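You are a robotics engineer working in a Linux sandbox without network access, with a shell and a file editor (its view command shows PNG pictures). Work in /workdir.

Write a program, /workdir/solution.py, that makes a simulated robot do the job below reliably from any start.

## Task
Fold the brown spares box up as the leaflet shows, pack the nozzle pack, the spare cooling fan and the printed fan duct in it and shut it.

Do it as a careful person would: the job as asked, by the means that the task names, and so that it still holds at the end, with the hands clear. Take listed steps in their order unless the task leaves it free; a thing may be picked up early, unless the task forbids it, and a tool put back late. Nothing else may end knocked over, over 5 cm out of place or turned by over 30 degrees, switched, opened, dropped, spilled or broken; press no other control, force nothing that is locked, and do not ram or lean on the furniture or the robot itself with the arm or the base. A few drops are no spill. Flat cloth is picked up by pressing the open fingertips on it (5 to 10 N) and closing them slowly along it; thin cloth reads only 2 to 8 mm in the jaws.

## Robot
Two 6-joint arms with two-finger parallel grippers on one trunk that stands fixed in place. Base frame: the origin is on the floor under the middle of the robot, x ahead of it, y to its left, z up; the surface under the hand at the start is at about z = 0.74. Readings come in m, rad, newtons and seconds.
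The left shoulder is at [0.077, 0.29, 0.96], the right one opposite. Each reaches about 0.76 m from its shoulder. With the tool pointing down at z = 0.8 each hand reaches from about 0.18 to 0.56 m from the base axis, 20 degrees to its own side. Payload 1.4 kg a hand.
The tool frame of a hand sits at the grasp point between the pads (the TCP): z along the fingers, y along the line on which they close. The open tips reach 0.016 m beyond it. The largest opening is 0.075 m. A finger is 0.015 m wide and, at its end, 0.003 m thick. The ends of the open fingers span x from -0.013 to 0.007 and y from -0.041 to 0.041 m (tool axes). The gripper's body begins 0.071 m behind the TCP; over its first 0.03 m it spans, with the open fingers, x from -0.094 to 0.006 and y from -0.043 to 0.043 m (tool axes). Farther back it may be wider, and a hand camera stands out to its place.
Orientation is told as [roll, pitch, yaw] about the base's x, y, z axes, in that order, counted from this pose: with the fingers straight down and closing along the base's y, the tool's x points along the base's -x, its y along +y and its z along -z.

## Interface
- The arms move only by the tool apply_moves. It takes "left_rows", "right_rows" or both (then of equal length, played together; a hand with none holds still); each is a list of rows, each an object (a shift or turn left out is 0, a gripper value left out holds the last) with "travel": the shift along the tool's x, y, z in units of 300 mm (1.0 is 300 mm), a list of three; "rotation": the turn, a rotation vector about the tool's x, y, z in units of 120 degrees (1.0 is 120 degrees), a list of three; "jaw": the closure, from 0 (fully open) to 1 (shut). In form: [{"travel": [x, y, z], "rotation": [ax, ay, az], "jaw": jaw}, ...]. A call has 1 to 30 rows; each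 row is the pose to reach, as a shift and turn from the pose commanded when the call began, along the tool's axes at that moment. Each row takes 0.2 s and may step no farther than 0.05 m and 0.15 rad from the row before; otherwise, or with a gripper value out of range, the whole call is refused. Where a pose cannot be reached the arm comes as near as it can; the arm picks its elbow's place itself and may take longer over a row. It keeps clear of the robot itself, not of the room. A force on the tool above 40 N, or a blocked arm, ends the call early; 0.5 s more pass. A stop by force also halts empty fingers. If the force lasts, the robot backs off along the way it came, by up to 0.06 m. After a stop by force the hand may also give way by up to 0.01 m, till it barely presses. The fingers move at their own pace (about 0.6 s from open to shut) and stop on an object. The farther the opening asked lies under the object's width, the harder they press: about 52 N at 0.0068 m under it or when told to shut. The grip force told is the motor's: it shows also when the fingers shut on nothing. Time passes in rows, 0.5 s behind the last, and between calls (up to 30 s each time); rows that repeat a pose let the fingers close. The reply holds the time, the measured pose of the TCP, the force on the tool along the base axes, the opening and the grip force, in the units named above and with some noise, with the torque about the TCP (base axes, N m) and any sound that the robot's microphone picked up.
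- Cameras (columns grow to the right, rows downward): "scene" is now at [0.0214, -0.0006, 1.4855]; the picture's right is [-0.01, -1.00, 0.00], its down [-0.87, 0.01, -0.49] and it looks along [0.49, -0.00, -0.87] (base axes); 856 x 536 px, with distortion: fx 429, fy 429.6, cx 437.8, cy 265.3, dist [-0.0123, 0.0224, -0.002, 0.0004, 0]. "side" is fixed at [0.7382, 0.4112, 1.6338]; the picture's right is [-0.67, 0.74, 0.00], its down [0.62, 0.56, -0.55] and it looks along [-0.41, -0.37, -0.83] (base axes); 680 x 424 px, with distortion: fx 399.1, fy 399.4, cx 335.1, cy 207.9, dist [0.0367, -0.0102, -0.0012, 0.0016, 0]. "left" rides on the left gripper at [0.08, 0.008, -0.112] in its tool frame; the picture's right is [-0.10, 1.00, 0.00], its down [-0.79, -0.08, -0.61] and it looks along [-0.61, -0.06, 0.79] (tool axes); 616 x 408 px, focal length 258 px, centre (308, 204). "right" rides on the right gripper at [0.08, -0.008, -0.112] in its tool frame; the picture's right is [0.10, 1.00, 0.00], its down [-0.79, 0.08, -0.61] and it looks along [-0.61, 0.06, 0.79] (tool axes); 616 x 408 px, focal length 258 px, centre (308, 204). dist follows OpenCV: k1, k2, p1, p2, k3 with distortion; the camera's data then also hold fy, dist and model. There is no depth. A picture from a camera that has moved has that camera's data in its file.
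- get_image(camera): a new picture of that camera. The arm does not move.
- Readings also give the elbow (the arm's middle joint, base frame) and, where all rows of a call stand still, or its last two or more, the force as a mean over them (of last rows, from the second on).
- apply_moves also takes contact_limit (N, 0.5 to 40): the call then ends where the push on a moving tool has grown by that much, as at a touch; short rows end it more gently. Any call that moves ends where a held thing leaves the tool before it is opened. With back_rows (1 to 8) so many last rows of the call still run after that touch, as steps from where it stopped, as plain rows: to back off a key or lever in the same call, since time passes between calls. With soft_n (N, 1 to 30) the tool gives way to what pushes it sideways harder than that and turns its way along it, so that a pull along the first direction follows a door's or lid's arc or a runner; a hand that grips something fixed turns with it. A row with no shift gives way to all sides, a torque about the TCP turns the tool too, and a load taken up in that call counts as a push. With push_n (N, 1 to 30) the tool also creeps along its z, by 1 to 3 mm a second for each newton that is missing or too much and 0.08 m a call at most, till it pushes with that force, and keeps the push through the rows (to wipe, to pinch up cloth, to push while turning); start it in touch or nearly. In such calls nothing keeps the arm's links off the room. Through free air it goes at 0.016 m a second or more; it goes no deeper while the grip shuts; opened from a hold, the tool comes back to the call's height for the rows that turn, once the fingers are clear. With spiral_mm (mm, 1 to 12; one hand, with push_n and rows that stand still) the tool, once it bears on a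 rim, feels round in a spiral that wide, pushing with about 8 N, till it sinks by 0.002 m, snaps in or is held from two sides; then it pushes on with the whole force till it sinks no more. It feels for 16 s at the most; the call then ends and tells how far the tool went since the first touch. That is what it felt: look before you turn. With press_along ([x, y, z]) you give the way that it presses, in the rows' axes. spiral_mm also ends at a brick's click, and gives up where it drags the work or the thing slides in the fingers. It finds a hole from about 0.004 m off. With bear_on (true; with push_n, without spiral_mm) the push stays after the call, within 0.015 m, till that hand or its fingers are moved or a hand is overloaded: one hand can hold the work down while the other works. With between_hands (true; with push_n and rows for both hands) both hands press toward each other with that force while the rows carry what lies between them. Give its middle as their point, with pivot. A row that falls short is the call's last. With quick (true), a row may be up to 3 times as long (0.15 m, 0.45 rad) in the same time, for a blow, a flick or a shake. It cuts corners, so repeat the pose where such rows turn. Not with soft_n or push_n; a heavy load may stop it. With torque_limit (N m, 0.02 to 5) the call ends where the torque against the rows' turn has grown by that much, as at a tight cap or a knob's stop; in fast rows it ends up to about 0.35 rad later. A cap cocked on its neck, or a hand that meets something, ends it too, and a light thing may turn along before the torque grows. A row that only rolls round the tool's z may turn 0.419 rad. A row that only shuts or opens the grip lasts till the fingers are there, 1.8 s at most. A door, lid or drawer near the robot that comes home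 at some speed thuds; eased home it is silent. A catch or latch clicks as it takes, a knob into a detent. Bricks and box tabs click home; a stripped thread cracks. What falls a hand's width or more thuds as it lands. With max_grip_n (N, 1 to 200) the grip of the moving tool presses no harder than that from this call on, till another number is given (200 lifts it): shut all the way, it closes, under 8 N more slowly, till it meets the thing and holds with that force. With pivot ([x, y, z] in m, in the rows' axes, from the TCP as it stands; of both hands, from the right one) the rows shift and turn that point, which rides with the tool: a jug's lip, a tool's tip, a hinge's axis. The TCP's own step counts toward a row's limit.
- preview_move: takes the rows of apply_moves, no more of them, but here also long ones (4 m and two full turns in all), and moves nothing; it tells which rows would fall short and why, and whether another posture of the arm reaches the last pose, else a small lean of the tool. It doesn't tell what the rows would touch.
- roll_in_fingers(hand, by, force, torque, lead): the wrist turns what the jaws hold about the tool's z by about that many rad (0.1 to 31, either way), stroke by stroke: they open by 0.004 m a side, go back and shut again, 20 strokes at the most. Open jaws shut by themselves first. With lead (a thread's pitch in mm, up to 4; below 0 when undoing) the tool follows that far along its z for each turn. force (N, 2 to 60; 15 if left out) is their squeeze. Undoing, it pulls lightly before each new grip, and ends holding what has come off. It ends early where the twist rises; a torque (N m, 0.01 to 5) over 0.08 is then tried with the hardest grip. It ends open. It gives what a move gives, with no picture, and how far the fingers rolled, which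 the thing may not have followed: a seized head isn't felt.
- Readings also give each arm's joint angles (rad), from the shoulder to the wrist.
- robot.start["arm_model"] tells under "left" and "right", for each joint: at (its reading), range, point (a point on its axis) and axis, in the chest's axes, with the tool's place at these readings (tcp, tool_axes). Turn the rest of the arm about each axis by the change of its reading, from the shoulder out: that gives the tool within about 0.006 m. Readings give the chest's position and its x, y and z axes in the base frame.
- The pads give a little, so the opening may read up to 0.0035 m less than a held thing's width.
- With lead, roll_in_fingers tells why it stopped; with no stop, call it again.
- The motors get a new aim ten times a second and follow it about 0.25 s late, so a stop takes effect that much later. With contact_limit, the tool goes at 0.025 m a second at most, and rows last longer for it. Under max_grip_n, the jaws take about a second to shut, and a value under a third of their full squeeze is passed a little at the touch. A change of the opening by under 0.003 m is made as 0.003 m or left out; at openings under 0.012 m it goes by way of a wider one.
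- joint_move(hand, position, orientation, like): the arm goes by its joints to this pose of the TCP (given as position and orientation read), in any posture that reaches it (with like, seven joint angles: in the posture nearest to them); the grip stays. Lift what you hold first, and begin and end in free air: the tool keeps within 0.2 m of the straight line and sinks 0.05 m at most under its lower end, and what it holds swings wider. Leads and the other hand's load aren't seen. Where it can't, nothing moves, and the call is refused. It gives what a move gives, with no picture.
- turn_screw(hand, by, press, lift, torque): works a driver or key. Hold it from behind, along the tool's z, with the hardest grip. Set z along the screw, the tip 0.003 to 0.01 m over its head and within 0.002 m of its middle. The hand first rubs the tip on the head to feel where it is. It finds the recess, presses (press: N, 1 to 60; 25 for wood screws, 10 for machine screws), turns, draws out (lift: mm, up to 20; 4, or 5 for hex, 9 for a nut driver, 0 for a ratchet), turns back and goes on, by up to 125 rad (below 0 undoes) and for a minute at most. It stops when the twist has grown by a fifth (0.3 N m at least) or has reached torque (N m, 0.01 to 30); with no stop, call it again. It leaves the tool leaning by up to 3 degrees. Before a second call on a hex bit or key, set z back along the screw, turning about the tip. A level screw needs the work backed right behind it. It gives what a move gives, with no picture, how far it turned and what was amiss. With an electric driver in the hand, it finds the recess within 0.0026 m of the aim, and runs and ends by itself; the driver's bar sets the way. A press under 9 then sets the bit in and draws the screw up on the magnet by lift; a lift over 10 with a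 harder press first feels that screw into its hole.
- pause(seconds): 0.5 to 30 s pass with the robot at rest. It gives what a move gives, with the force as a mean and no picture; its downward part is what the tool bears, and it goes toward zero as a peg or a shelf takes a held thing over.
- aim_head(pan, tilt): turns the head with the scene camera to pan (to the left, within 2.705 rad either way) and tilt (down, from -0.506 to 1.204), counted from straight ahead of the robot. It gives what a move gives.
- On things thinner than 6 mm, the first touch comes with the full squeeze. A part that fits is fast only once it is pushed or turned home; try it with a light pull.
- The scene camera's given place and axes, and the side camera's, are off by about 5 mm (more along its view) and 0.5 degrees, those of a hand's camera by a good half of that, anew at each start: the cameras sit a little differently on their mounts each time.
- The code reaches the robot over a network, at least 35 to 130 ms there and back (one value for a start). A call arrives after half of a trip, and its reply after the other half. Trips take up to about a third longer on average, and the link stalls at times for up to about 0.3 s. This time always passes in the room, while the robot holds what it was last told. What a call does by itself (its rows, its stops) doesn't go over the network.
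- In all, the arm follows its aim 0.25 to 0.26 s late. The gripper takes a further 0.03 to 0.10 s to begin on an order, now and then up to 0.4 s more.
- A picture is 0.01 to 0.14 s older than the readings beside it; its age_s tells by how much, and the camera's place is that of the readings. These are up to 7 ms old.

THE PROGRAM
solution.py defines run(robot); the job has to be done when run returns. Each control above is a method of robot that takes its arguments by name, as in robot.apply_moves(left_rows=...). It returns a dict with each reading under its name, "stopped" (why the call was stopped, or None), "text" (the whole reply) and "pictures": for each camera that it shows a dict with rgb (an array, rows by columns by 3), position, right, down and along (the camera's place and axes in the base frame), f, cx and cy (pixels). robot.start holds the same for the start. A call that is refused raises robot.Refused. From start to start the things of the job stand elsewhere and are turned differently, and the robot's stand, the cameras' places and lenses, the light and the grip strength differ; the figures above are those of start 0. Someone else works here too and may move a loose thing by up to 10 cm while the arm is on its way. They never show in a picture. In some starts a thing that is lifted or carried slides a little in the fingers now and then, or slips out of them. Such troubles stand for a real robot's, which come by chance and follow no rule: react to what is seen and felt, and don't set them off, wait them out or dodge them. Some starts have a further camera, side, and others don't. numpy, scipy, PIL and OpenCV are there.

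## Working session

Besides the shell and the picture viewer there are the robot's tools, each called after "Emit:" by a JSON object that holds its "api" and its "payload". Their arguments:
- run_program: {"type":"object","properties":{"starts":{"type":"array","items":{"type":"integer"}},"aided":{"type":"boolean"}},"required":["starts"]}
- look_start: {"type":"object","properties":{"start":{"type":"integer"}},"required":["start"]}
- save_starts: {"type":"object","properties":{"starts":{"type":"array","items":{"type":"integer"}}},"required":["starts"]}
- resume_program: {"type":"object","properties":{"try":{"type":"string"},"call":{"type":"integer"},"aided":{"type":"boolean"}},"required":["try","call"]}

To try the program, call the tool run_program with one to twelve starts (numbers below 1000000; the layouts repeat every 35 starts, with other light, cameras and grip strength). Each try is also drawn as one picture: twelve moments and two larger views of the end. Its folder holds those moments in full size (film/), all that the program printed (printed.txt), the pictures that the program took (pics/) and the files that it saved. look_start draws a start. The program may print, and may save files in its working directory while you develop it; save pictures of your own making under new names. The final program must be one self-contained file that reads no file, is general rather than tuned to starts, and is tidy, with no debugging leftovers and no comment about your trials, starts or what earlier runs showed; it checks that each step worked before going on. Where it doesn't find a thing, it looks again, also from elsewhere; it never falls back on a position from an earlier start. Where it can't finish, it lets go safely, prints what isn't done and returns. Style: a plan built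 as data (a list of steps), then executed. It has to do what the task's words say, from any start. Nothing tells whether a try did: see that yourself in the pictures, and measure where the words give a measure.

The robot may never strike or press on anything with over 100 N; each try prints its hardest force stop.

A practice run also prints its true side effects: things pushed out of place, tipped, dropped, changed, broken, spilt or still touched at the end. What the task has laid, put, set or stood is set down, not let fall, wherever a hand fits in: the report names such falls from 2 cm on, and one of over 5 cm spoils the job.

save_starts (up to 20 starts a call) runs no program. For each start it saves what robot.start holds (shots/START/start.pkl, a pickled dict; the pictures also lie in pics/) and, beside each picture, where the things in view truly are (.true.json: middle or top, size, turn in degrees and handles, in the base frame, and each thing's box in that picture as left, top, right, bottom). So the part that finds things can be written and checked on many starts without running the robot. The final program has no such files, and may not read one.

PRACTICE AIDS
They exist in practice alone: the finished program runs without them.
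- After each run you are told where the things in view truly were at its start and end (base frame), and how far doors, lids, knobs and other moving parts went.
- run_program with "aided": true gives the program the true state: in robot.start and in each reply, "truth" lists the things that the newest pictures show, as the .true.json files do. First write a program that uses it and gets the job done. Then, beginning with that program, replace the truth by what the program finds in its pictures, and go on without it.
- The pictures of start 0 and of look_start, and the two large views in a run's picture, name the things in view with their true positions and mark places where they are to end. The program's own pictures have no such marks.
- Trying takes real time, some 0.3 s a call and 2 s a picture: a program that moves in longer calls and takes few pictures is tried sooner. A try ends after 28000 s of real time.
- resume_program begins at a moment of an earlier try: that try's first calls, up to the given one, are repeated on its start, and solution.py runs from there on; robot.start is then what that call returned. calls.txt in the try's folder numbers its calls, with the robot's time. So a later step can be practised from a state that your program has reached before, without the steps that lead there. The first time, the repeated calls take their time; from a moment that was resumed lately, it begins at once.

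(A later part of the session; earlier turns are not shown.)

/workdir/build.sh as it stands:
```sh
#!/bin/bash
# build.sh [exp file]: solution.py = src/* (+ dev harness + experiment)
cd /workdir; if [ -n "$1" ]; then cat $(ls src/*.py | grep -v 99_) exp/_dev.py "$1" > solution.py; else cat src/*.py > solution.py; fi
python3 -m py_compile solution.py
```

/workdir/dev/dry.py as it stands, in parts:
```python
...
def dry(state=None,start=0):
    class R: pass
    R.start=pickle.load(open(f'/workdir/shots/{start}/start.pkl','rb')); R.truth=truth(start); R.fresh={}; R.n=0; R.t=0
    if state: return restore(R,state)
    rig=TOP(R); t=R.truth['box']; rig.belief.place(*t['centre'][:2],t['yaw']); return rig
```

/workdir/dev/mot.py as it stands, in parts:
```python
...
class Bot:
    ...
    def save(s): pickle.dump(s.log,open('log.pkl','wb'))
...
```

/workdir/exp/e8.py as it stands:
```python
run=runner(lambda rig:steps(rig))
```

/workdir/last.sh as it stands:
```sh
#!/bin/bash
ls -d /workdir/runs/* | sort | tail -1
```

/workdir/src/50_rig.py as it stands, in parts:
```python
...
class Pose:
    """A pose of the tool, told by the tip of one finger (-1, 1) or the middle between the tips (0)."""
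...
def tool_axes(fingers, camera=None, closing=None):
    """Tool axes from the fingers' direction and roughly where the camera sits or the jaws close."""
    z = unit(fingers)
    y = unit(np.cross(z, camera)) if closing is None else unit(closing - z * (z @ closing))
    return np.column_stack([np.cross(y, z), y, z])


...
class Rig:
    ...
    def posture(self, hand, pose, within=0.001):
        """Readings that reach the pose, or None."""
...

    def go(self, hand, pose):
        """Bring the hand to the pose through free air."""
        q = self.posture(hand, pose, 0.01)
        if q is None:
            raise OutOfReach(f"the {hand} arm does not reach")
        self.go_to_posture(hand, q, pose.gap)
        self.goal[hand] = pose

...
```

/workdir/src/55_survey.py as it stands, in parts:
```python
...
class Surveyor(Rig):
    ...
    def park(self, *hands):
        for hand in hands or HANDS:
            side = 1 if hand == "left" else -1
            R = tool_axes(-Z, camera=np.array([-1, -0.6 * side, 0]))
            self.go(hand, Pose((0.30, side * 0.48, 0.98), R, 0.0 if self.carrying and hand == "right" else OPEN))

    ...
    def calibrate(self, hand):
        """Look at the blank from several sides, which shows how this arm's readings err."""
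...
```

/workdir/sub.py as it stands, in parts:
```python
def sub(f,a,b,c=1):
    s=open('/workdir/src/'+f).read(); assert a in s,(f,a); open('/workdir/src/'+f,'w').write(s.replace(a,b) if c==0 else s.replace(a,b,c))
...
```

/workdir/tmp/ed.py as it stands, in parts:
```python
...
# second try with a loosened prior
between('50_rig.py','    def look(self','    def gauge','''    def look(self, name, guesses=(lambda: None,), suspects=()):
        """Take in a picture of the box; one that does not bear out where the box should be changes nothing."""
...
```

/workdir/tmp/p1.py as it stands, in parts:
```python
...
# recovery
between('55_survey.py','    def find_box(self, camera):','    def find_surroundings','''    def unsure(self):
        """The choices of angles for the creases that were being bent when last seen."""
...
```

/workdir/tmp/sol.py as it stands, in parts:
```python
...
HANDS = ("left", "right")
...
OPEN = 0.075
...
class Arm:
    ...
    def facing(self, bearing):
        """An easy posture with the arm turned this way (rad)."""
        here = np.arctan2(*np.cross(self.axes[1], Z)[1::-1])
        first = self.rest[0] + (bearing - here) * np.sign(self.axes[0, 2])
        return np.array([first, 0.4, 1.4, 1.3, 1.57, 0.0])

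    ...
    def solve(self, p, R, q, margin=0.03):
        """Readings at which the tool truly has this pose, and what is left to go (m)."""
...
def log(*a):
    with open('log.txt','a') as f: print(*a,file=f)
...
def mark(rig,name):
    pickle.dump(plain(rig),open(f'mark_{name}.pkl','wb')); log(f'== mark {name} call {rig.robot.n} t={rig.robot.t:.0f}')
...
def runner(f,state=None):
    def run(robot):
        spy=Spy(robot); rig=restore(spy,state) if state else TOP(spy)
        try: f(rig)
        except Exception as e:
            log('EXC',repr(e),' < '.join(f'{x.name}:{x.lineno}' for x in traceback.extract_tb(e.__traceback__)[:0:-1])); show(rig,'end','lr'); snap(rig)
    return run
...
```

```bash
cd /workdir && cat > tmp/t1.py <<'E'
import sys; sys.path.insert(0,'dev')
from dry import *
np.set_printoptions(precision=3,suppress=True,linewidth=160)
for st in ('097_start122:5','097_start118:7','097_start123:7','097_start124:7'):
  rig=dry(st)
  for hand in HANDS:
    side = 1 if hand == "left" else -1
    R = tool_axes(-Z, camera=np.array([-1, -0.6 * side, 0]))
    pose=Pose((0.30, side * 0.48, 0.98), R)
    arm=rig.arms[hand]
    bearing = np.arctan2(*(pose.p - arm.points[0])[1::-1])
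    print(st,hand,arm.q,arm.facing(bearing),arm.solve(pose.p,pose.R,arm.facing(bearing)), arm.rest, arm.axes[1])
print(arm.limits)
E
python3 tmp/t1.py; ls runs/097_start122; grep -n "def setback_log" -A14 exp/_dev.py
```

```text
097_start122:5 left [-0.62   0.293  1.435  1.466  1.574 -0.052] [-0.643  0.4    1.4    1.3    1.57   0.   ] (array([-0.62 ,  0.29 ,  1.436,  1.46 ,  1.573, -0.058]), np.float64(7.263724064207445e-07)) [0.722 0.202 1.519 1.421 1.56  0.719] [0.661 0.75  0.   ]
097_start122:5 right [-0.635  0.274  1.443  1.414  1.576 -0.094] [-0.643  0.4    1.4    1.3    1.57   0.   ] (array([-0.63 ,  0.275,  1.432,  1.42 ,  1.571, -0.089]), np.float64(6.430167601232361e-07)) [0.272 0.226 1.668 1.25  1.567 0.273] [-0.269  0.963  0.   ]
097_start118:7 left [ 0.308  0.422  1.946  0.914  1.52  -1.224] [-0.642  0.4    1.4    1.3    1.57   0.   ] (array([-0.636,  0.26 ,  1.452,  1.365,  1.585, -0.033]), np.float64(3.084203732935928e-07)) [0.351 0.339 1.54  1.256 1.577 0.351] [0.344 0.939 0.   ]
097_start118:7 right [-0.648  0.29   1.442  1.415  1.553 -0.091] [-0.643  0.4    1.4    1.3    1.57   0.   ] (array([-0.649,  0.295,  1.443,  1.421,  1.553, -0.09 ]), np.float64(5.766561375173812e-07)) [-0.524  0.08   1.685  1.368  1.582 -0.521] [0.5   0.866 0.   ]
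097_start123:7 left [0.142 0.432 1.957 0.976 1.552 1.709] [-0.643  0.4    1.4    1.3    1.57   0.   ] (array([-0.616,  0.298,  1.423,  1.44 ,  1.595, -0.078]), np.float64(4.2590340755330754e-07)) [0.428 0.096 1.547 1.501 1.567 0.428] [0.415 0.91  0.   ]
097_start123:7 right [-0.628  0.274  1.44   1.388  1.597 -0.056] [-0.644  0.4    1.4    1.3    1.57   0.   ] (array([-0.626,  0.272,  1.451,  1.386,  1.595, -0.049]), np.float64(4.233281539289594e-07)) [-0.472  0.108  1.829  1.207  1.585 -0.472] [0.455 0.891 0.   ]
097_start124:7 left [ 0.351  0.674  1.553  1.039  1.512 -1.261] [-0.642  0.4    1.4    1.3    1.57   0.   ] (array([-0.619,  0.243,  1.491,  1.369,  1.585, -0.131]), np.float64(3.1175481005352274e-07)) [0.607 0.39  1.466 1.281 1.564 0.605] [0.57  0.821 0.   ]
097_start124:7 right [-0.653  0.202  1.607  1.271  1.534 -0.072] [-0.643  0.4    1.4    1.3    1.57   0.   ] (array([-0.637,  0.201,  1.589,  1.283,  1.54 , -0.055]), np.float64(7.724838088503253e-07)) [0.179 0.097 1.642 1.391 1.567 0.182] [-0.178  0.984  0.   ]
[[-2.583 -1.536  0.035 -1.536  0.035 -2.059]
 [ 3.019  2.059  3.054  1.536  3.107  2.059]]
calls.txt
film
film.png
log.txt
mark_0.pkl
mark_1.pkl
mark_2.pkl
mark_3.pkl
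mark_4.pkl
mark_5.pkl
ov
pics
printed.txt
solution.py
111:def setback_log(rig,e):
112-    log('!! SETBACK',str(e)[:90],' < '.join(f'{x.name}' for x in traceback.extract_tb(e.__traceback__)[:0:-1])); show(rig,'at','lr'); rig.robot.fails=getattr(rig.robot,'__dict__').get('fails',0)+1
113-    if rig.robot.fails>MAXFAIL: raise RuntimeError('too many setbacks')
114-MAXFAIL=5
115-def steps(rig,first=0,last=99):
116-    for k,step in list(enumerate(PLAN))[first:last+1]:
117-        log(f'-- {k} {step[0]} @{rig.robot.n}')
118-        if not carry_out(rig,*step): log('GAVE UP'); snap(rig); return
119-        mark(rig,str(k))
120-    log('ALL DONE')
```

```bash
cd /workdir && cat > exp/r.py <<'E'
def go(rig):
    try:
        rig.calibrate('right')
    except Setback as e:
        log('SETBACK',e)
    mark(rig,'x')
run=runner(go,'097_start122:5')
E
./build.sh exp/r.py
```

```text
(no output)
```

Emit:
{"api": "resume_program", "payload": {"try": "097_start122", "call": 57, "aided": true}}

```text
start 122: the program ran to its end; ended at 178 s after 10 calls; force stops 0; side effects: none; picture: runs/098_start122/film.png
truly, at the start (base frame, m): brown spares box middle [0.494, 0.134, 0.741], turned 25.0 degrees; nozzle pack middle [0.429, -0.167, 0.758], turned 25.0 degrees; brown spares box inside top [0.494, 0.136, 0.743], turned 25.0 degrees; spare cooling fan middle [0.5, -0.321, 0.759], turned 25.0 degrees; printed fan duct middle [0.464, -0.244, 0.759], turned 25.0 degrees; spares order board middle [0.466, -0.249, 0.744], turned 25.0 degrees; brown spares box left back ear middle [0.354, 0.172, 0.741], turned to 0.0 degrees (shut 90.0, open 0.0); brown spares box left side middle [0.394, 0.087, 0.741], turned to -0.0 degrees (shut 90.0, open 0.0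); brown spares box left front ear middle [0.434, 0.001, 0.741], turned to -0.0 degrees (shut 90.0, open 0.0); brown spares box left lid wing middle [0.325, 0.26, 0.741], turned to 0.0 degrees (shut 90.0, open 0.0); brown spares box back wall middle [0.455, 0.219, 0.741], turned to -0.0 degrees (shut 90.0, open 0.0); brown spares box inner wall middle [0.557, -0.001, 0.741], turned to 0.0 degrees (shut 90.0, open 0.0); brown spares box lid middle [0.417, 0.299, 0.741], turned to -0.0 degrees (shut 90.0, open 0.0); brown spares box wall top middle [0.546, 0.024, 0.741], turned to -0.0 degrees (shut 90.0, open 0.0); brown spares box front wall middle [0.534, 0.049, 0.741], turned to -0.0 degrees (shut 90.0, open 0.0); brown spares box lid flap middle [0.382, 0.375, 0.741], turned to 0.0 degrees (shut 90.0, open 0.0)
truly, at the end (base frame, m): brown spares box middle [0.407, 0.21, 0.742], turned 1.0 degrees; nozzle pack middle [0.429, -0.167, 0.758], turned 25.0 degrees; brown spares box inside top [0.407, 0.212, 0.743], turned 1.0 degrees; spare cooling fan middle [0.5, -0.321, 0.759], turned 25.0 degrees; printed fan duct middle [0.464, -0.244, 0.759], turned 25.0 degrees; brown spares box left front ear middle [0.297, 0.113, 0.742], turned to 0.1 degrees (shut 90.0, open 0.0); brown spares box wall top middle [0.409, 0.088, 0.742], turned to -0.0 degrees (shut 90.0, open 0.0); brown spares box inner wall middle [0.409, 0.061, 0.742], turned to -0.0 degrees (shut 90.0, open 0.0); brown spares box front wall middle [0.408, 0.116, 0.742], turned to 0.1 degrees (shut 90.0, open 0.0); brown spares box left side middle [0.295, 0.208, 0.742], turned to 0.0 degrees (shut 90.0, open 0.0); brown spares box right front ear middle [0.499, 0.116, 0.766], turned to -0.6 degrees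 (shut 90.0, open 0.0); brown spares box right side middle [0.497, 0.211, 0.766], turned to 81.2 degrees (shut 90.0, open 0.0); brown spares box left back ear middle [0.294, 0.301, 0.742], turned to 0.3 degrees (shut 90.0, open 0.0); brown spares box back wall middle [0.405, 0.304, 0.742], turned to -0.0 degrees (shut 90.0, open 0.0); brown spares box left lid wing middle [0.303, 0.393, 0.742], turned to 0.0 degrees (shut 90.0, open 0.0); brown spares box lid flap middle [0.402, 0.476, 0.742], turned to 0.0 degrees (shut 90.0, open 0.0)
truly, parts that move: brown spares box left back ear turns from 90 (shut) to 0 (open) degrees: 0 at the start, 0 to 0.3 on the way, 0.3 at the end; brown spares box left side turns from 90 (shut) to 0 (open) degrees: -0 at the start, -0 to -0 on the way, 0 at the end; brown spares box left front ear turns from 90 (shut) to 0 (open) degrees: -0 at the start, -0 to 0.1 on the way, 0.1 at the end; brown spares box left lid wing turns from 90 (shut) to 0 (open) degrees: 0 at the start, 0 to 0 on the way, 0 at the end; brown spares box back wall turns from 90 (shut) to 0 (open) degrees: -0 at the start, -0 to -0 on the way, -0 at the end; brown spares box inner wall turns from 90 (shut) to 0 (open) degrees: 0 at the start, 0 to 0 on the way, -0 at the end; brown spares box lid turns from 90 (shut) to 0 (open) degrees: -0 at the start, -0 to -0 on the way, 0 at the end; brown spares box wall top turns from 90 (shut) to 0 (open) degrees: -0 at the start, -0 to -0 on the way, -0 at the end
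```

```bash
cd /workdir && cat runs/098_start122/log.txt; cat > tmp/t1.py <<'E'
import sys; sys.path.insert(0,'dev')
from dry import *
np.set_printoptions(precision=3,suppress=True,linewidth=160)
for st in ('098_start122:x',):
  rig=dry(st)
  for hand in HANDS:
    side = 1 if hand == "left" else -1
    R = tool_axes(-Z, camera=np.array([-1, -0.6 * side, 0]))
    pose=Pose((0.30, side * 0.48, 0.98), R)
    arm=rig.arms[hand]
    bearing = np.arctan2(*(pose.p - arm.points[0])[1::-1])
    print(st,hand,arm.q,arm.facing(bearing),arm.solve(pose.p,pose.R,arm.facing(bearing)),arm.solve(pose.p,pose.R,arm.q))
    print(arm.errors)
E
python3 tmp/t1.py
```

```text
    look 59 r 183/200 13,27,10 [34/34] 
    look 61 r 233/315 -4,-7,0 [33/33] 
    look 63 r 173/248 -3,3,1 [15/15] 
    look 65 r 271/318 -2,3,6 [17/17] 
    look 67 r 233/323 -3,4,-4 [31/31] 
SETBACK the right arm does not reach
== mark x call 67 t=178
098_start122:x left [-0.618  0.293  1.435  1.464  1.574 -0.054] [-0.643  0.4    1.4    1.3    1.57   0.   ] (array([-0.619,  0.293,  1.434,  1.461,  1.574, -0.067]), np.float64(7.501164551681238e-07)) (array([-0.619,  0.293,  1.434,  1.461,  1.574, -0.067]), np.float64(2.375553791816946e-05))
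{'zero': array([ 0.002, -0.001, -0.003, -0.044,  0.003, -0.016]), 'foot': array([-0.001,  0.001,  0.001,  0.003, -0.012,  0.005]), 'mount': array([0.001, 0.001, 0.003, 0.004, 0.008, 0.   ]), 'flex': array([-0.   , -0.   ,  0.001,  0.001, -0.002, -0.   ]), 'play': array([-0.001, -0.001, -0.001, -0.001, -0.001,  0.001])}
098_start122:x right [ 0.972  0.682  1.624  0.449  1.806 -0.043] [-0.643  0.4    1.4    1.3    1.57   0.   ] (array([-0.635,  0.284,  1.436,  1.506,  1.522, -0.097]), np.float64(0.01014207177764959)) (array([-0.635,  0.284,  1.439,  1.506,  1.521, -0.097]), np.float64(0.010389414877516094))
{'zero': array([ 0.017, -0.011,  0.021, -0.161,  0.054,  0.022]), 'foot': array([-0.012,  0.002,  0.004,  0.002, -0.005, -0.   ]), 'mount': array([ 0.   ,  0.004, -0.005,  0.001, -0.004, -0.001]), 'flex': array([ 0.   ,  0.   ,  0.003, -0.002, -0.007,  0.   ]), 'play': array([ 0.005, -0.001,  0.   , -0.001,  0.001,  0.003])}
```

```bash
cd /workdir && ls runs/098_start122/ov runs/097_start122/ov | head -40; cat v.sh; for r in runs/097_start1*; do python3 - <<E
import pickle,sys,os,numpy as np
sys.path.insert(0,'dev')
from dry import *
np.set_printoptions(precision=1,suppress=True,linewidth=160)
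r='$r'[5:]
if os.path.exists(f'runs/{r}/mark_27.pkl'):
    rig=dry(r+':27'); print(r,*[np.degrees(rig.arms[h].errors['zero']) for h in HANDS])
E
done
```

```text
runs/097_start122/ov:
005_scene.png
008_left.png
010_left.png
012_left.png
014_left.png
016_left.png
018_left.png
023_scene.png
026_left.png
032_left.png
034_left.png
040_left.png
042_left.png
048_left.png
050_left.png
055_left.png
059_right.png
061_right.png
063_right.png
065_right.png
067_right.png

runs/098_start122/ov:
059_right.png
061_right.png
063_right.png
065_right.png
067_right.png
#!/bin/bash
# v.sh [cols] [scale] [dir]: log + montage of the newest run
d=$(/workdir/last.sh); echo $d; cat $d/log.txt; tail -3 $d/printed.txt
f=$(ls $d/${3:-pics}/*.png 2>/dev/null | grep -v /000_); [ -n "$f" ] && python3 /workdir/dev/mont.py $f -c ${1:-3} -s ${2:-0.8} --crop 180 130 560 400
097_start115 [ 0.4  0.3 -0.  -1.9  1.3  1. ] [-0.1 -0.1  0.6 -2.  -0.4  0.2]
097_start118 [-0.6  0.1  0.1  3.7 -0.8 -4.5] [ 0.5  0.6 -0.  -0.1  0.9 -0.2]
097_start123 [-0.2 -0.2  0.5 -1.1 -1.4 -0. ] [-0.8  0.3 -0.3  2.6 -1.8 -2.7]
097_start124 [-0.   0.7 -0.2  2.4 -0.9  2.7] [ 0.6  5.3 -4.3  5.3  1.8 -1.8]
097_start126 [ 1.1 -0.1  0.2 -4.   0.3  1.7] [-0.6 -0.  -0.3  3.2  1.4 -1.9]
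097_start127 [-0.4  0.2  0.1  0.1 -0.2  1.9] [-0.7 -0.2  0.1  1.2 -1.5 -1.5]
097_start129 [ 0.4  0.4 -0.4 -1.9  1.2 -0.2] [-0.3  0.6 -0.8  1.1 -1.   2.6]
097_start130 [-0.7  0.6  0.4 -1.9 -0.6 -0.9] [ 0.7  0.1  0.4 -1.6  1.9 -0.4]
097_start131 [0.1 0.4 0.3 0.3 1.3 2. ] [ 0.1  0.4 -0.7  0.3  0.2 -0.1]
097_start132 [-0.7  0.4  0.5  0.7  0.1  0.5] [-0.   0.5  0.5 -2.2 -1.3 -1. ]
097_start133 [-0.2  0.6  0.3  0.7 -1.9  3.3] [-1.1  0.9 -0.9  3.4 -0.7 -3.5]
```

```bash
cd /workdir && python3 - <<'E'
from PIL import Image
import glob
fs=sorted(glob.glob('runs/098_start122/ov/*.png'))
ims=[Image.open(f) for f in fs]
print(ims[0].size)
w,h=616,408
m=Image.new('RGB',(w*3,h*2))
for i,im in enumerate(ims): m.paste(im.resize((w,h)),((i%3)*w,(i//3)*h))
m.save('tmp/m.png')
E
grep -h -A7 "6 gauge the right" runs/097_start1{24,26,29}/log.txt | cut -c1-80
```

```text
(616, 408)
-- 6 gauge the right arm @65
    look 67 r 177/203 7,-20,-7 [14/14] 
    look 69 r 224/306 -14,-1,1 [26/27] 
    look 71 r 218/318 14,14,10 [14/18] 
    look 73 r 281/356 2,-6,4 [18/19] 
    look 75 r 252/357 2,-3,-2 [30/30] 
== mark 6 call 76 t=206
-- 7 raise the near side @76
--
-- 6 gauge the right arm @57
    look 59 r 159/183 12,-13,-8 [7/15] 
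    look 61 r 311/345 -0,7,7 [64/77] 
    look 63 r 195/236 -1,-3,-1 [15/18] 
    look 65 r 264/340 2,0,0 [41/55] 
    look 67 r 275/333 -1,-2,-1 [37/38] 
== mark 6 call 69 t=180
-- 7 raise the near side @69
--
-- 6 gauge the right arm @66
    look 68 r 278/342 6,-1,4 [69/79] 
    look 70 r 314/347 -2,-4,-1 [69/77] 
    look 72 r 189/232 -1,-1,-1 [13/24] 
    look 74 r 299/353 0,2,1 [50/62] 
    look 76 r 372/458 -0,-0,-2 [65/80] 
== mark 6 call 77 t=213
-- 7 raise the near side @77
```

View /workdir/tmp/m.png

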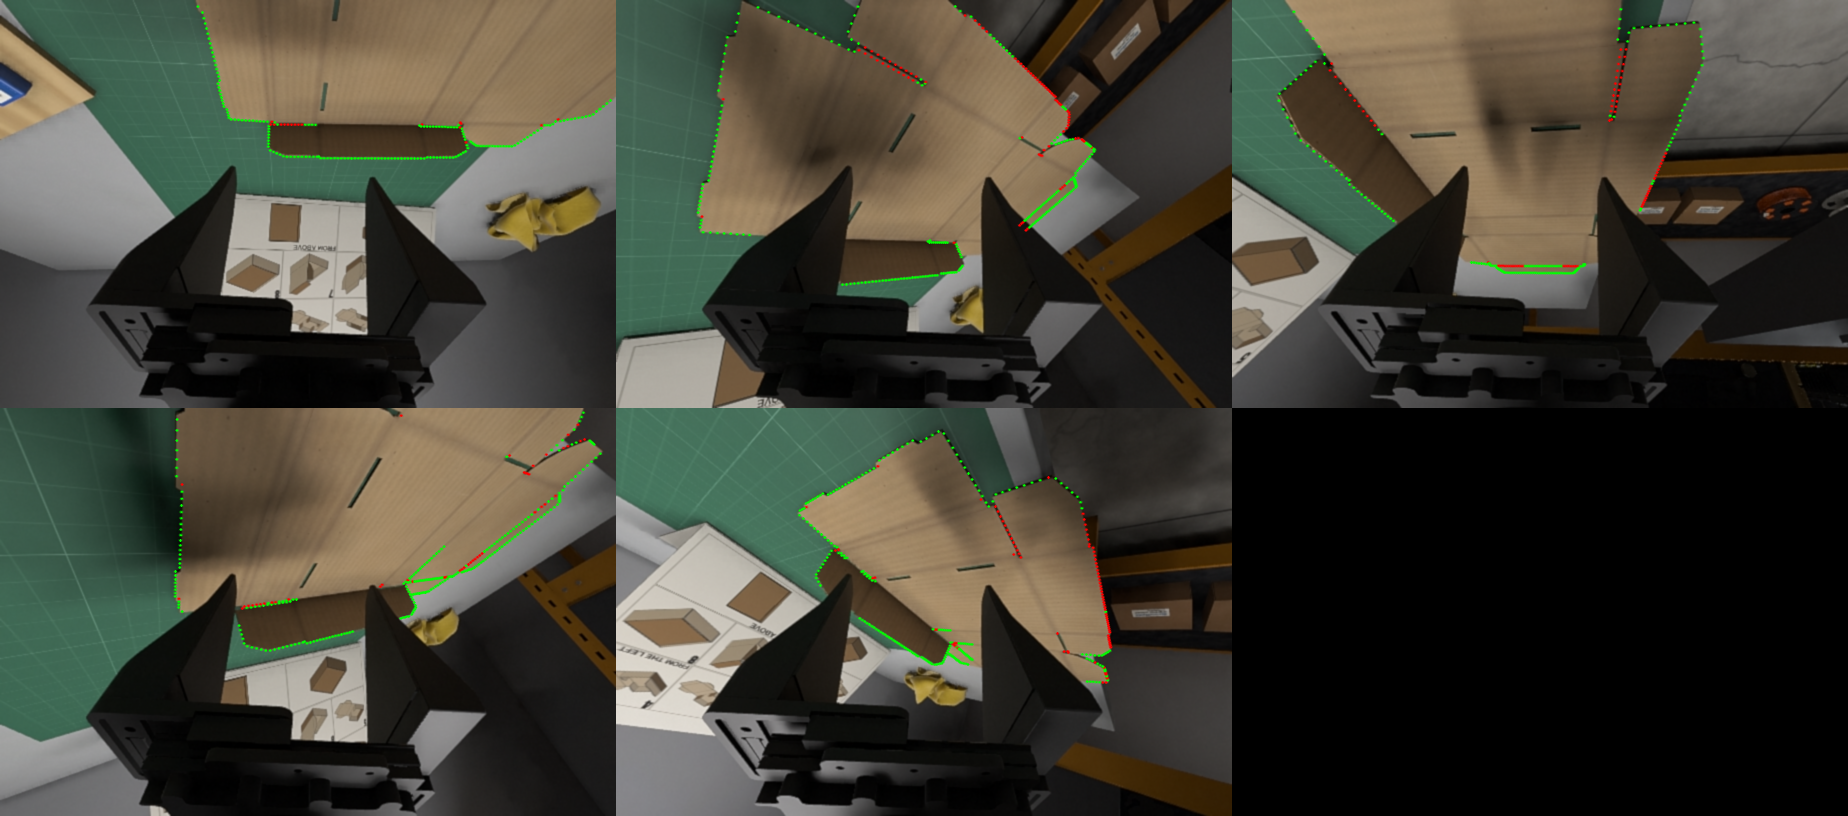

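```bash
cd /workdir && cat > tmp/p.py <<'E'
from sub import *
sub('50_rig.py','''    def go(self, hand, pose):
        """Bring the hand to the pose through free air."""
        q = self.posture(hand, pose, 0.01)''','''    def go(self, hand, pose, within=0.01):
        """Bring the hand to the pose through free air."""
        q = self.posture(hand, pose, within)''')
sub('55_survey.py','''            self.go(hand, Pose((0.30, side * 0.48, 0.98), R, 0.0 if self.carrying and hand == "right" else OPEN))''',
'''            gap = 0.0 if self.carrying and hand == "right" else OPEN
            self.go(hand, Pose((0.30, side * 0.48, 0.98), R, gap), within=0.06)''')
E
PYTHONPATH=. python3 tmp/p.py; ./lg.sh 097_start115 185 225 220; cat src/60_fold.py | sed -n 1,330p
```

```text
229 bent l:-6,-83,7 e -1,-12,6 F 0,-2,24 g12/10 | box -3,2,1 y-0 inner=155 top=14
231 off l:-8,-76,62 e -3,-5,-1 F -3,1,-1 g67/0 | box -3,2,1 y-0 inner=92 top=2
 look 232 l 175/194 1,-1,0 [77/82] 
== mark 15 call 232 t=802
-- 16 raise the front wall @232
 pinch front start 0 inset 12 b0.0 -15 1 0 45 [56. 45. 63.]
 look 234 l 297/377 1,-1,-1 [26/26] 
237 bent l:-24,-36,7 e -9,21,6 F -3,-1,8 g57/0 | box -4,33,-0 y-2 front=3 inner=109
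239 off l:-10,-63,131 e 5,-6,48 F 0,0,-1 g73/0 | box -3,34,1 y-2 inner=92 front=0
 mend front 40>86 share 0.60 gain 101.0
 look 240 l 99/243 3,16,-1 [1/1] front=86/0
!! SETBACK the box is not as it was thought to be look < gauge < raise_front_wall
240 at l:-9,-62,131 e 6,-5,48 F 0,0,-1 g73/0 | r:-105,-718,238 e -1,1,-1 F 1,0,0 g75/0 | box -3,34,1 y-2 
 >> 242 left hand out of reach, approached as far as the arm can: row 9 (row 9: joint 4 at its end (1 is at the shoulder); short by 0.005 m and 0.0 rad)
 >> 244 left hand out of reach, approached as far as the arm can: row 7 (row 7: joint 4 at its end (1 is at the shoulder); short by 0.01 m and 0.017 rad)
!! SETBACK a move fell short play < swing < go_to_posture < go < park < let_go < recover
244 at l:-3,36,275 e 0,0,0 F 1,-0,-0 g73/0 | r:-104,-718,240 e 1,0,-1 F -1,1,-1 g75/0 | box -3,34,1 y-2 
 >> 245 left hand out of reach, approached as far as the arm can: row 1 (row 1: joint 4 at its end (1 is at the shoulder); short by 0.018 m and 0.017 rad)
 box 0.83 406,267,740 0
 look 252 l 373/523 4,-6,1 [12/12] inner=124/92
 mend inner 126>60 share 0.96 gain 179.0
 look 253 l 529/627 0,-0,-0 [37/61] inner=60/92
 slide ('sideL', 0, 0, 1) 2 1 408,210,741
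 look 260 l 276/339 -3,-0,0 [20/26] top=33/1 inner=62/92
262 grip 2.0 l:-91,7,31 e -2,1,-1 F -1,-0,-0 g2/60 | box -5,1,1 y-1 
263 slid l:-84,-57,31 e -1,1,-1 F -1,1,1 g2/60 | box 2,-60,1 y1 
 look 265 l 280/347 2,-1,0 [21/28] top=32/1 inner=63/92
265 off l:-90,4,72 e 2,-1,-0 F 0,1,-1 g30/0 | box -3,1,1 y-0 
 pinch front start 0 inset 12 b0.0 -15 1 -15 45 [56. 45. 63.]
 look 268 l 343/403 -1,-1,0 [32/55] top=29/1 inner=66/92
271 bent l:-17,-69,9 e -2,-12,7 F 1,-3,23 g56/0 | box -2,2,-0 y-0 front=50 inner=98 top=4
273 off l:-17,-61,85 e -2,-4,-0 F -1,1,-3 g71/0 | box -2,1,1 y-0 inner=93 top=1 front=21
 look 274 l 257/311 1,3,-0 [11/11] top=29/1 inner=64/93
 pinch front start 23 inset 15 b0.0 -20 1 0 50 [85. 49. 55.]
# ---------------------------------------------------------------- folding

SETTING = 10          # seconds for which a crease is held bent


def rest_angle(peak):
    """Where a crease springs back to after it was held at this angle."""
    return max(0.0, 0.61 * peak - 2.3)


def peak_for(rest):
    return (rest + 2.3) / 0.61


def pinch_course(length, start, inset, most_lean, peak):
    """Panel angle, lean of the hand and gap (degrees, mm) while a panel is pinched up.

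    One fingertip presses on the card inset mm inside the crease. The other finger takes the panel's edge, and
    the hand leans over so that the edge need not slide on it until the panel is steep enough to do so.
    """
    def edge(angle):
        return np.array([inset + length * cos(angle) + 1.4 * sin(angle), length * sin(angle) - 1.4 * cos(angle) - 1.4])

    course, height = [], max(edge(start)[1], 0)
    for angle in np.arange(start, peak + 2, 2.0):
        corner = edge(angle)
        lean = np.degrees(np.arctan2(corner[1], corner[0]) - np.arcsin(min(1, height / norm(corner))))
        if lean > most_lean and angle - most_lean < 42:
            break
        lean = min(max([lean, min(angle - 55, 30)] + [row[1] for row in course[-1:]]), most_lean)
        closing = np.array([cos(lean), sin(lean)])
        if corner @ closing < 4:
            break
        across = (inset * sin(angle) + 1.4 + 1.4 * cos(angle)) / sin(angle - lean) if angle > 90 + lean else np.inf
        course.append((angle, lean, across if angle > 90 + lean else corner @ closing))
    return course


def held(box, name, spot, heading, flip, gap=0.0):
    """The hand with a panel between its pads: tips at spot, fingers toward heading (mm and degrees, lying flat)."""
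    axes = box.turns[INDEX[name]]
    R = tool_axes(axes @ (cos(heading), sin(heading), 0), closing=flip * axes[:, 2])
    return Pose(box.at(*spot, 0, on=name) + 0.006 * R[:, 0], R, gap)


class Folder(Surveyor):
    """Folds single creases."""

    def __init__(self, robot):
        super().__init__(robot)
        self.lane = None      # how far inside the table's edge the box has to lie at least, and its best x and y
        self.tried = []       # pinches made; one that has to be made again is made in another way if it can be

    def plan_pinch(self, hand, name, length, start, insets, peak, places, leans):
        """The way of pinching that gets the panel farthest: inset, place along the crease, finger, pitch, lean."""
        ways, touching = [], moved_by(name)
        for inset, along, inner, pitch in product(insets, places, (1, -1), (0, -15, -30)):
            pose = partial(self.pinch_pose, Crease(self.box, name, along), inset, inner, pitch)
            for lean in leans:
                course = pinch_course(length, start, inset, lean, peak)
                rows = course[:-1:8] + course[-1:]
                wide = pose((0, rows[0][1], rows[0][2] + 12), 22, 0.3 * (start < 9))
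                ease = self.ease(hand, [wide] + [pose(row, 22) for row in rows], touching)
                if ease:
                    score = min(course[-1][0], peak) + 40 * min(ease, 0.3) - abs(pitch) / 5 - abs(along) / 20
                    score -= 15 * self.tried.count((name, round(start / 15), inner, pitch))
                    ways.append((score - abs(inset - insets[0]) / 3, inset, along, inner, pitch, lean))
                    break
        if not ways:
            raise OutOfReach(f"the {hand} arm does not reach the {name}")
        return max(ways)[1:]

    @staticmethod
    def pinch_pose(crease, inset, inner, pitch, row, press=0.0, share=0.0, brace=0.0):
        """The hand presses (N), with a share of that on the outer finger, and braces inward so as not to slip."""
        angle, lean, gap = row
        force = -press * (crease.up + np.interp(angle, (80, 120), (0, brace)) * crease.out)
        return Pose(crease.at(-inset, 0, 1.4), crease.astride(90 + lean, inner, pitch), min(gap / 1000, OPEN), inner,
                    force, np.cross(crease.way(lean) * share * gap / 1000, force))

    def pinch(self, hand, name, length, peak, insets, places=(0,), steepest=60):
        """One stroke that bends a panel up from card that lies on the table; returns the angle reached."""
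        start = max(0.0, self.box[name])
        leans = [lean for lean in (60, 50, 45, 40, 35, 30, 25, 20) if lean <= min(steepest, 45 if start < 9 else 60)]
        inset, along, inner, pitch, lean = self.plan_pinch(hand, name, length, start, insets, peak, places, leans)
        course = pinch_course(length, start, inset, lean, peak)
        brace = min(0.3, 0.1 * sum(way[0] == name and way[1] > 4 for way in self.tried))
        self.tried.append((name, round(start / 15), inner, pitch))
        log('  pinch',name,f'start {start:.0f} inset {inset:.0f} b{brace:.1f}',along,inner,pitch,lean,np.round(course[-1]))

        def pose(row, *load):
            return self.pinch_pose(crease, inset, inner, pitch, row, *load, brace=brace)

        def extent(box):
            alike = [panel for panel in moved_by(name) if abs(AXIS[INDEX[panel]] @ AXIS[INDEX[name]]) > 0.5]
            corners = np.vstack([box.corners(panel) for panel in alike])
            return ((corners - crease.origin) @ np.column_stack([crease.out, crease.up])).max(0) * 1000

        crease = Crease(self.box, name, along)
        width, height = extent(self.box)
        wide = (*course[0][:2], max(course[0][2], inset + width) + 12)
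        aside = crease.out * max(0, wide[2] - 75) / 1000
        over = crease.up * (height + 22) / 1000 + aside
        self.go(hand, pose(wide).changed(over))
        self.look(hand)
        crease = Crease(self.box, name, along)
        flat = 0.2 * (start < 9)
        self.belief.unsettle(name)
        self.follow(0.005, **{hand: [pose(wide).changed(over), pose(wide).changed(0.005 * crease.up + aside),
                                     pose(wide).changed(0.003 * crease.up), pose(wide).changed(-0.001 * crease.up),
                                     pose(wide, 22, 1.5 * flat)]})
        self.follow(0.002, 10, 0.006, **{hand: [pose(course[0], 22, flat)] * 3})
        trace('bite',self,hand)
        rest, lean = rest_angle(course[-1][0]), course[-1][1]
        width, height = extent(self.box.folded(**{name: rest}))
        loose = (rest, 0.4 * lean, min(74, inset + max(width, 0) + 14))
        away = pose(loose).changed(crease.up * (max(height, length) + 15) / 1000)
        try:
            self.follow(0.006, 10, 0.005, **{hand: [pose(row, 22) for row in course[2:-1:3] + course[-1:]]})
            trace('bent',self,hand)
            self.wait(SETTING)
            eased = (0, lean, max(course[-1][2] + 6, 1000 * self.arms[hand].gap + 2))
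            self.follow(**{hand: [pose(eased, 15), pose(loose, 12), pose(loose), away]})
        except Setback:
            eased = self.goal[hand].by(inner).changed(0.004 * crease.up, gap=OPEN)
            self.follow(**{hand: [eased, away.changed(0.01 * Z, gap=OPEN)]})
        trace('off',self,hand)
        self.belief.loosen(0.006, 2)
        if course[-1][0] > 130:
            self.belief.expect(10, **{ear: self.box[ear] for ear in moved_by(name)[1:]})
        return course[-1][0]

    def raise_panel(self, hand, name, length, rest, enough, inside=(3, 45), beyond=10, **options):
        """Pinch a panel up till it stays at an angle of enough or more, aiming at rest."""
        for _ in range(8):
            start = max(0.0, self.box[name])
            if start >= enough:
                return
            beyond += 6 * (start > enough - 12)
            inset = inside[0] if start < 9 else np.clip(63 - length * cos(start), *inside)
            insets = [inset] + [inset - less for less in (8, 16) if inset - less > inside[0]]
            peak = peak_for(rest) + beyond if rest < 92 or start > 50 else 105
            peak = self.pinch(hand, name, length, peak, insets, **options)
            self.gauge(hand, name, min(start, 60), max(start, rest_angle(peak - 0.8 * beyond)))
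        if self.box[name] < enough:
            raise Setback(f"the {name} does not stay up")

    def grip_card(self, hand, wide, shut):
        """Move in on a panel with the fingers apart and shut them on its faces."""
        self.follow(0.005, **{hand: [wide.changed(-0.03 * wide.R[:, 2]), wide]})
        self.follow(0.004, **{hand: [shut] * 3})
        trace('grip %.1f' % (self.arms[hand].gap*1e3),self,hand)
        if not 0.0007 < self.arms[hand].gap < 0.005:
            raise Setback("the fingers have missed the card")

    def plan_ear(self, hand, name, peak, holds):
        """The grip on an ear's faces that turns it farthest, its angles and the arm's postures."""
        sx, sy = np.sign(PIVOT[INDEX[name], :2])
        ways, start = [], self.box[name]
        for pitch, flip in product((0, 12, -12, 24, -24), (1, -1)):
            grip = (sx * 117, sy * 106), 90 + 90 * sx + pitch, flip
            for first in start + np.array([0, 12, 24, 30, 36]):
                angles = np.linspace(first, peak, int((peak - first) / 8) + 2)
                poses = [held(self.box.folded(**{name: a}), name, *grip, CARD) for a in angles]
                postures, margins = self.rehearse(hand, poses, moved_by(name))
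                if len(postures) > 2:
                    room = min(self.plan_pin(OTHER[hand], *holds, postures[::3])[0], 0.3)
                    angles = angles[:len(postures)]
                    score = angles[-1] + 20 * min(margins[-1], 0.3) - (first - start) / 4 - abs(pitch) / 5
                    ways.append((score + 30 * room + 1000 * min(room, 0), -len(ways), grip, angles, postures))
                    break
        if not ways:
            raise OutOfReach(f"the {hand} arm does not reach the {name}")
        return max(ways)[2:]

    def bend_ear(self, hand, name, peak):
        """Grip an ear by its faces and turn it inward while the other hand holds the box; returns the angle reached."""
        side, sx = "side" + name[-1], np.sign(PIVOT[INDEX[name], 0])
        holds = [(-sx * 55, -92, 1.4), (-sx * 72, -100, 1.4)], (-35, -45, -20)

        def pose(angle, gap=0.0, back=0.0, upright=True):
            there = held(self.box.folded(**{name: angle, side: 88 if upright else self.box[side]}), name, *grip, gap)
            return there.changed(-back * there.R[:, 2], force=-2 * Z * (upright and not gap))

        for _ in range(3):
            start = self.box[name]
            grip, angles, postures = self.plan_ear(hand, name, peak, holds)
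            log('  bend',name,fm(np.hstack(grip)),np.round(angles[[0,-1]]))
            wide = 0.028 + (angles[0] - start) / 900
            self.go(hand, pose(angles[0], wide, 0.035, False))
            self.look(hand, suspects=[name])
            if abs(self.box[name] - start) < 7:
                break
        self.pin(OTHER[hand], holds[0], 10, holds[1], postures[::3])
        self.look(hand)
        self.grip_card(hand, pose(angles[0], wide, upright=False), pose(angles[0], upright=False))
        self.belief.unsettle(name)
        self.follow(**{hand: [pose(angle) for angle in angles]})
        trace('bent',self,'lr')
        if self.arms[hand].gap < 0.0007:
            raise Slipped(f"the {name} has left the fingers")
        self.wait(SETTING)
        rest = max(rest_angle(angles[-1]), angles[0])
        self.follow(**{hand: [pose(angle) for angle in np.linspace(angles[-1], rest, 6)]})
        self.follow(**{hand: [pose(rest, 0.024)] * 3 + [pose(rest, 0.024, 0.035)]})
        self.unpin(OTHER[hand])
        self.park(OTHER[hand])
        trace('off',self,hand)
        self.belief.loosen(0.005, 2, 3)
        return angles[-1]

    def fold_ear(self, hand, name):
        for _ in range(4):
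            rest = max(self.box[name], rest_angle(self.bend_ear(hand, name, peak_for(92))))
            if self.gauge(hand, name, rest - 17, rest) > 82:
                return
        raise Setback(f"the {name} does not stay in")

    def box_course(self):
        """The box on its way to lying square in its lane, within easy reach and clear of board and leaflet."""
        box, (inside, x, y) = self.box, self.lane
        middle = box.at(*BLANK_MIDDLE)
        rim = np.einsum("nij,nj->ni", box.turns[EDGE_PANEL], EDGE_POINT) + box.shifts[EDGE_PANEL]
        rim = (rim[::4] - middle) @ box.R
        xs, ys = self.table_edge + np.arange(inside, 0.3, 0.01), np.arange(0.08, 0.42, 0.01)
        grid, course = np.array(list(product(xs, ys, [middle[2]]))), []
        handy = np.array([x, y + BLANK_MIDDLE[1] / 1000, middle[2]])
        for yaw in np.linspace(box.yaw, 0, int(abs(box.yaw) / 10) + 2)[1:]:
            R = about(Z, yaw)
            room = [block_distance(grid[:, None] + rim @ R.T, *self.room.blocks[name]) for name in ("board", "leaflet")]
            cost = norm((grid - handy) * (2, 1, 0)) + 30 * np.maximum(0.025 - np.min(room, (0, 2)), 0)
            course.append(Box(grid[cost.argmin()] - R @ BLANK_MIDDLE / 1000, R, box.angles))
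        return course

    def sliding(self, course, name, along, pitch, flip):
        """The poses of a hand that has a side between its pads and takes the box along the course."""
        sx = AWAY[INDEX[name], 0]
        return [held(box, name, (sx * 119, along), 90 + 90 * sx + pitch, flip) for box in [self.box] + course]

    def plan_slide(self, hand, course):
        """The grip on a raised side that gets farthest along the course, and through how many poses it gets."""
        def worth(way):
            postures, margins = self.rehearse(hand, self.sliding(course, *way)) if self.box[way[0]] > 25 else ((), ())
            return len(postures) + min(margins[-1], 0.4) - abs(way[2]) / 300 - abs(way[1]) / 600 if postures else 0

        way = max(product(("sideL", "sideR"), (0, 25, -25), (0, 20, -20, 35, -35), (1, -1)), key=worth)
        return way, int(worth(way) + 0.2)

    def slide_box(self, hand, course):
        """Grip a raised side and take the box along as much of the course as the arm can; returns whether it could."""
        way, count = self.plan_slide(hand, course)
        log('  slide',way,count,len(course),fm(course[-1].p,1e3))
        if count < 2:
            return False

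        def opened(pose, back):
            return pose.changed(-back * pose.R[:, 2], gap=0.03)

        self.go(hand, opened(self.sliding(course, *way)[0], 0.04))
        self.look(hand)
        stroke = self.sliding(course, *way)[:count]
        self.grip_card(hand, opened(stroke[0], 0), stroke[0])
        self.follow(0.006, **{hand: [pose.changed(force=-Z) for pose in stroke[1:]]})
        trace('slid',self,hand)
        self.follow(**{hand: [opened(stroke[-1], 0)] * 3 + [opened(stroke[-1], 0.04)]})
        self.belief.place(*course[count - 2].p[:2], course[count - 2].yaw, 0.008, 4)
        self.look(hand)
        trace('off',self,hand)
        return True

    def raise_handle(self, hand):
        """Raise a side, or raise it farther, for the hand to slide the box by."""
        handy = self.arms[hand].points[0] + 0.38 * X
        for name in sorted(("sideL", "sideR"), key=lambda s: norm(Crease(self.box, s).origin - handy) - self.box[s]):
            start = self.box[name]
            with suppress(OutOfReach):
                self.raise_panel(hand, name, 49.2, 89, 60 if start < 50 else 80, beyond=6, places=(0, 25, -25))
            if self.box[name] > max(40, start):
                return
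        raise Setback(f"the {hand} arm gets no hold on either side")

    def lay_box(self, hand, *lane):
        self.lane = lane
        for _ in range(8):
            course = self.box_course()
            if abs(self.box.yaw) < 5 and (abs(course[-1].p - self.box.p) < (0.012, 0.03, 1)).all():
                return
            if not self.slide_box(hand, course):
                self.raise_handle(hand)
        raise Setback("the box does not slide into place")

    def pin_pose(self, spot, yaw, lean, pitch):
        return Pose(self.box.at(*spot), self.box.R @ about(X, -lean) @ about(Z, yaw) @ about(Y, pitch) @ DOWN, 0.0)

    def plan_pin(self, hand, spots, leans, others=(), boxes=()):
        """The worth and the way of holding the box down on one of these spots (mm).

        The hand leans toward the lid by one of leans. It stays clear of the other arm in the postures others,
        and of the box as it will be in boxes.
        """
        arm, others = self.arms[hand], [(q, 0.04) for q in others]

        def worth(way):
            there = self.pin_pose(*way).changed(0.003 * Z)
            postures, margins = self.rehearse(hand, [there], ())
            if not postures:
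                return -2
            q, (_, yaw, lean, pitch) = postures[0], way
            points, strain = balls(arm, q, 0.0), arm.straining(q, there.tip, -10 * Z, np.zeros(3))
            aloof = norm(points - there.tip) > 0.02
            room = min([self.room.clearance(hand, q, 0.0), self.room.apart(hand, q, 0.0, others, strain)]
                       + [(box.distance(points) - RADII)[aloof].min() + 0.01 for box in boxes])
            awkward = abs(pitch) + abs(lean - leans[0]) + abs(yaw) / 5
            return min(margins[0], 0.3) + 20 * min(room, 0.02) - awkward / 300

        return max((worth(way), way) for way in product(spots, range(-135, 181, 45), leans, (0, -15, -30, 15)))

    def pin(self, hand, spots, push, leans, others=(), boxes=()):
        """Hold the box down with the shut fingertips."""
        worth, way = self.plan_pin(hand, spots, leans, [*others, self.arms[OTHER[hand]].q], boxes)
        log('  pin',way,round(worth,2))
        if worth < -0.05:
            raise OutOfReach(f"the {hand} hand finds no place to hold the box down")
        aside = 0.0
        for _ in range(4):
            self.go(hand, self.pin_pose(*way).changed(0.04 * Z))
            self.look(hand, share=0.3)
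            there = self.pin_pose(*way).changed(aside * self.box.R[:, 1])
            self.follow(0.005, **{hand: [there.changed(0.015 * Z), there.changed(-0.002 * Z),
                                         there.changed(force=-push * Z)]})
```

```bash
cd /workdir && ./build.sh exp/e8.py
```

```text
(no output)
```

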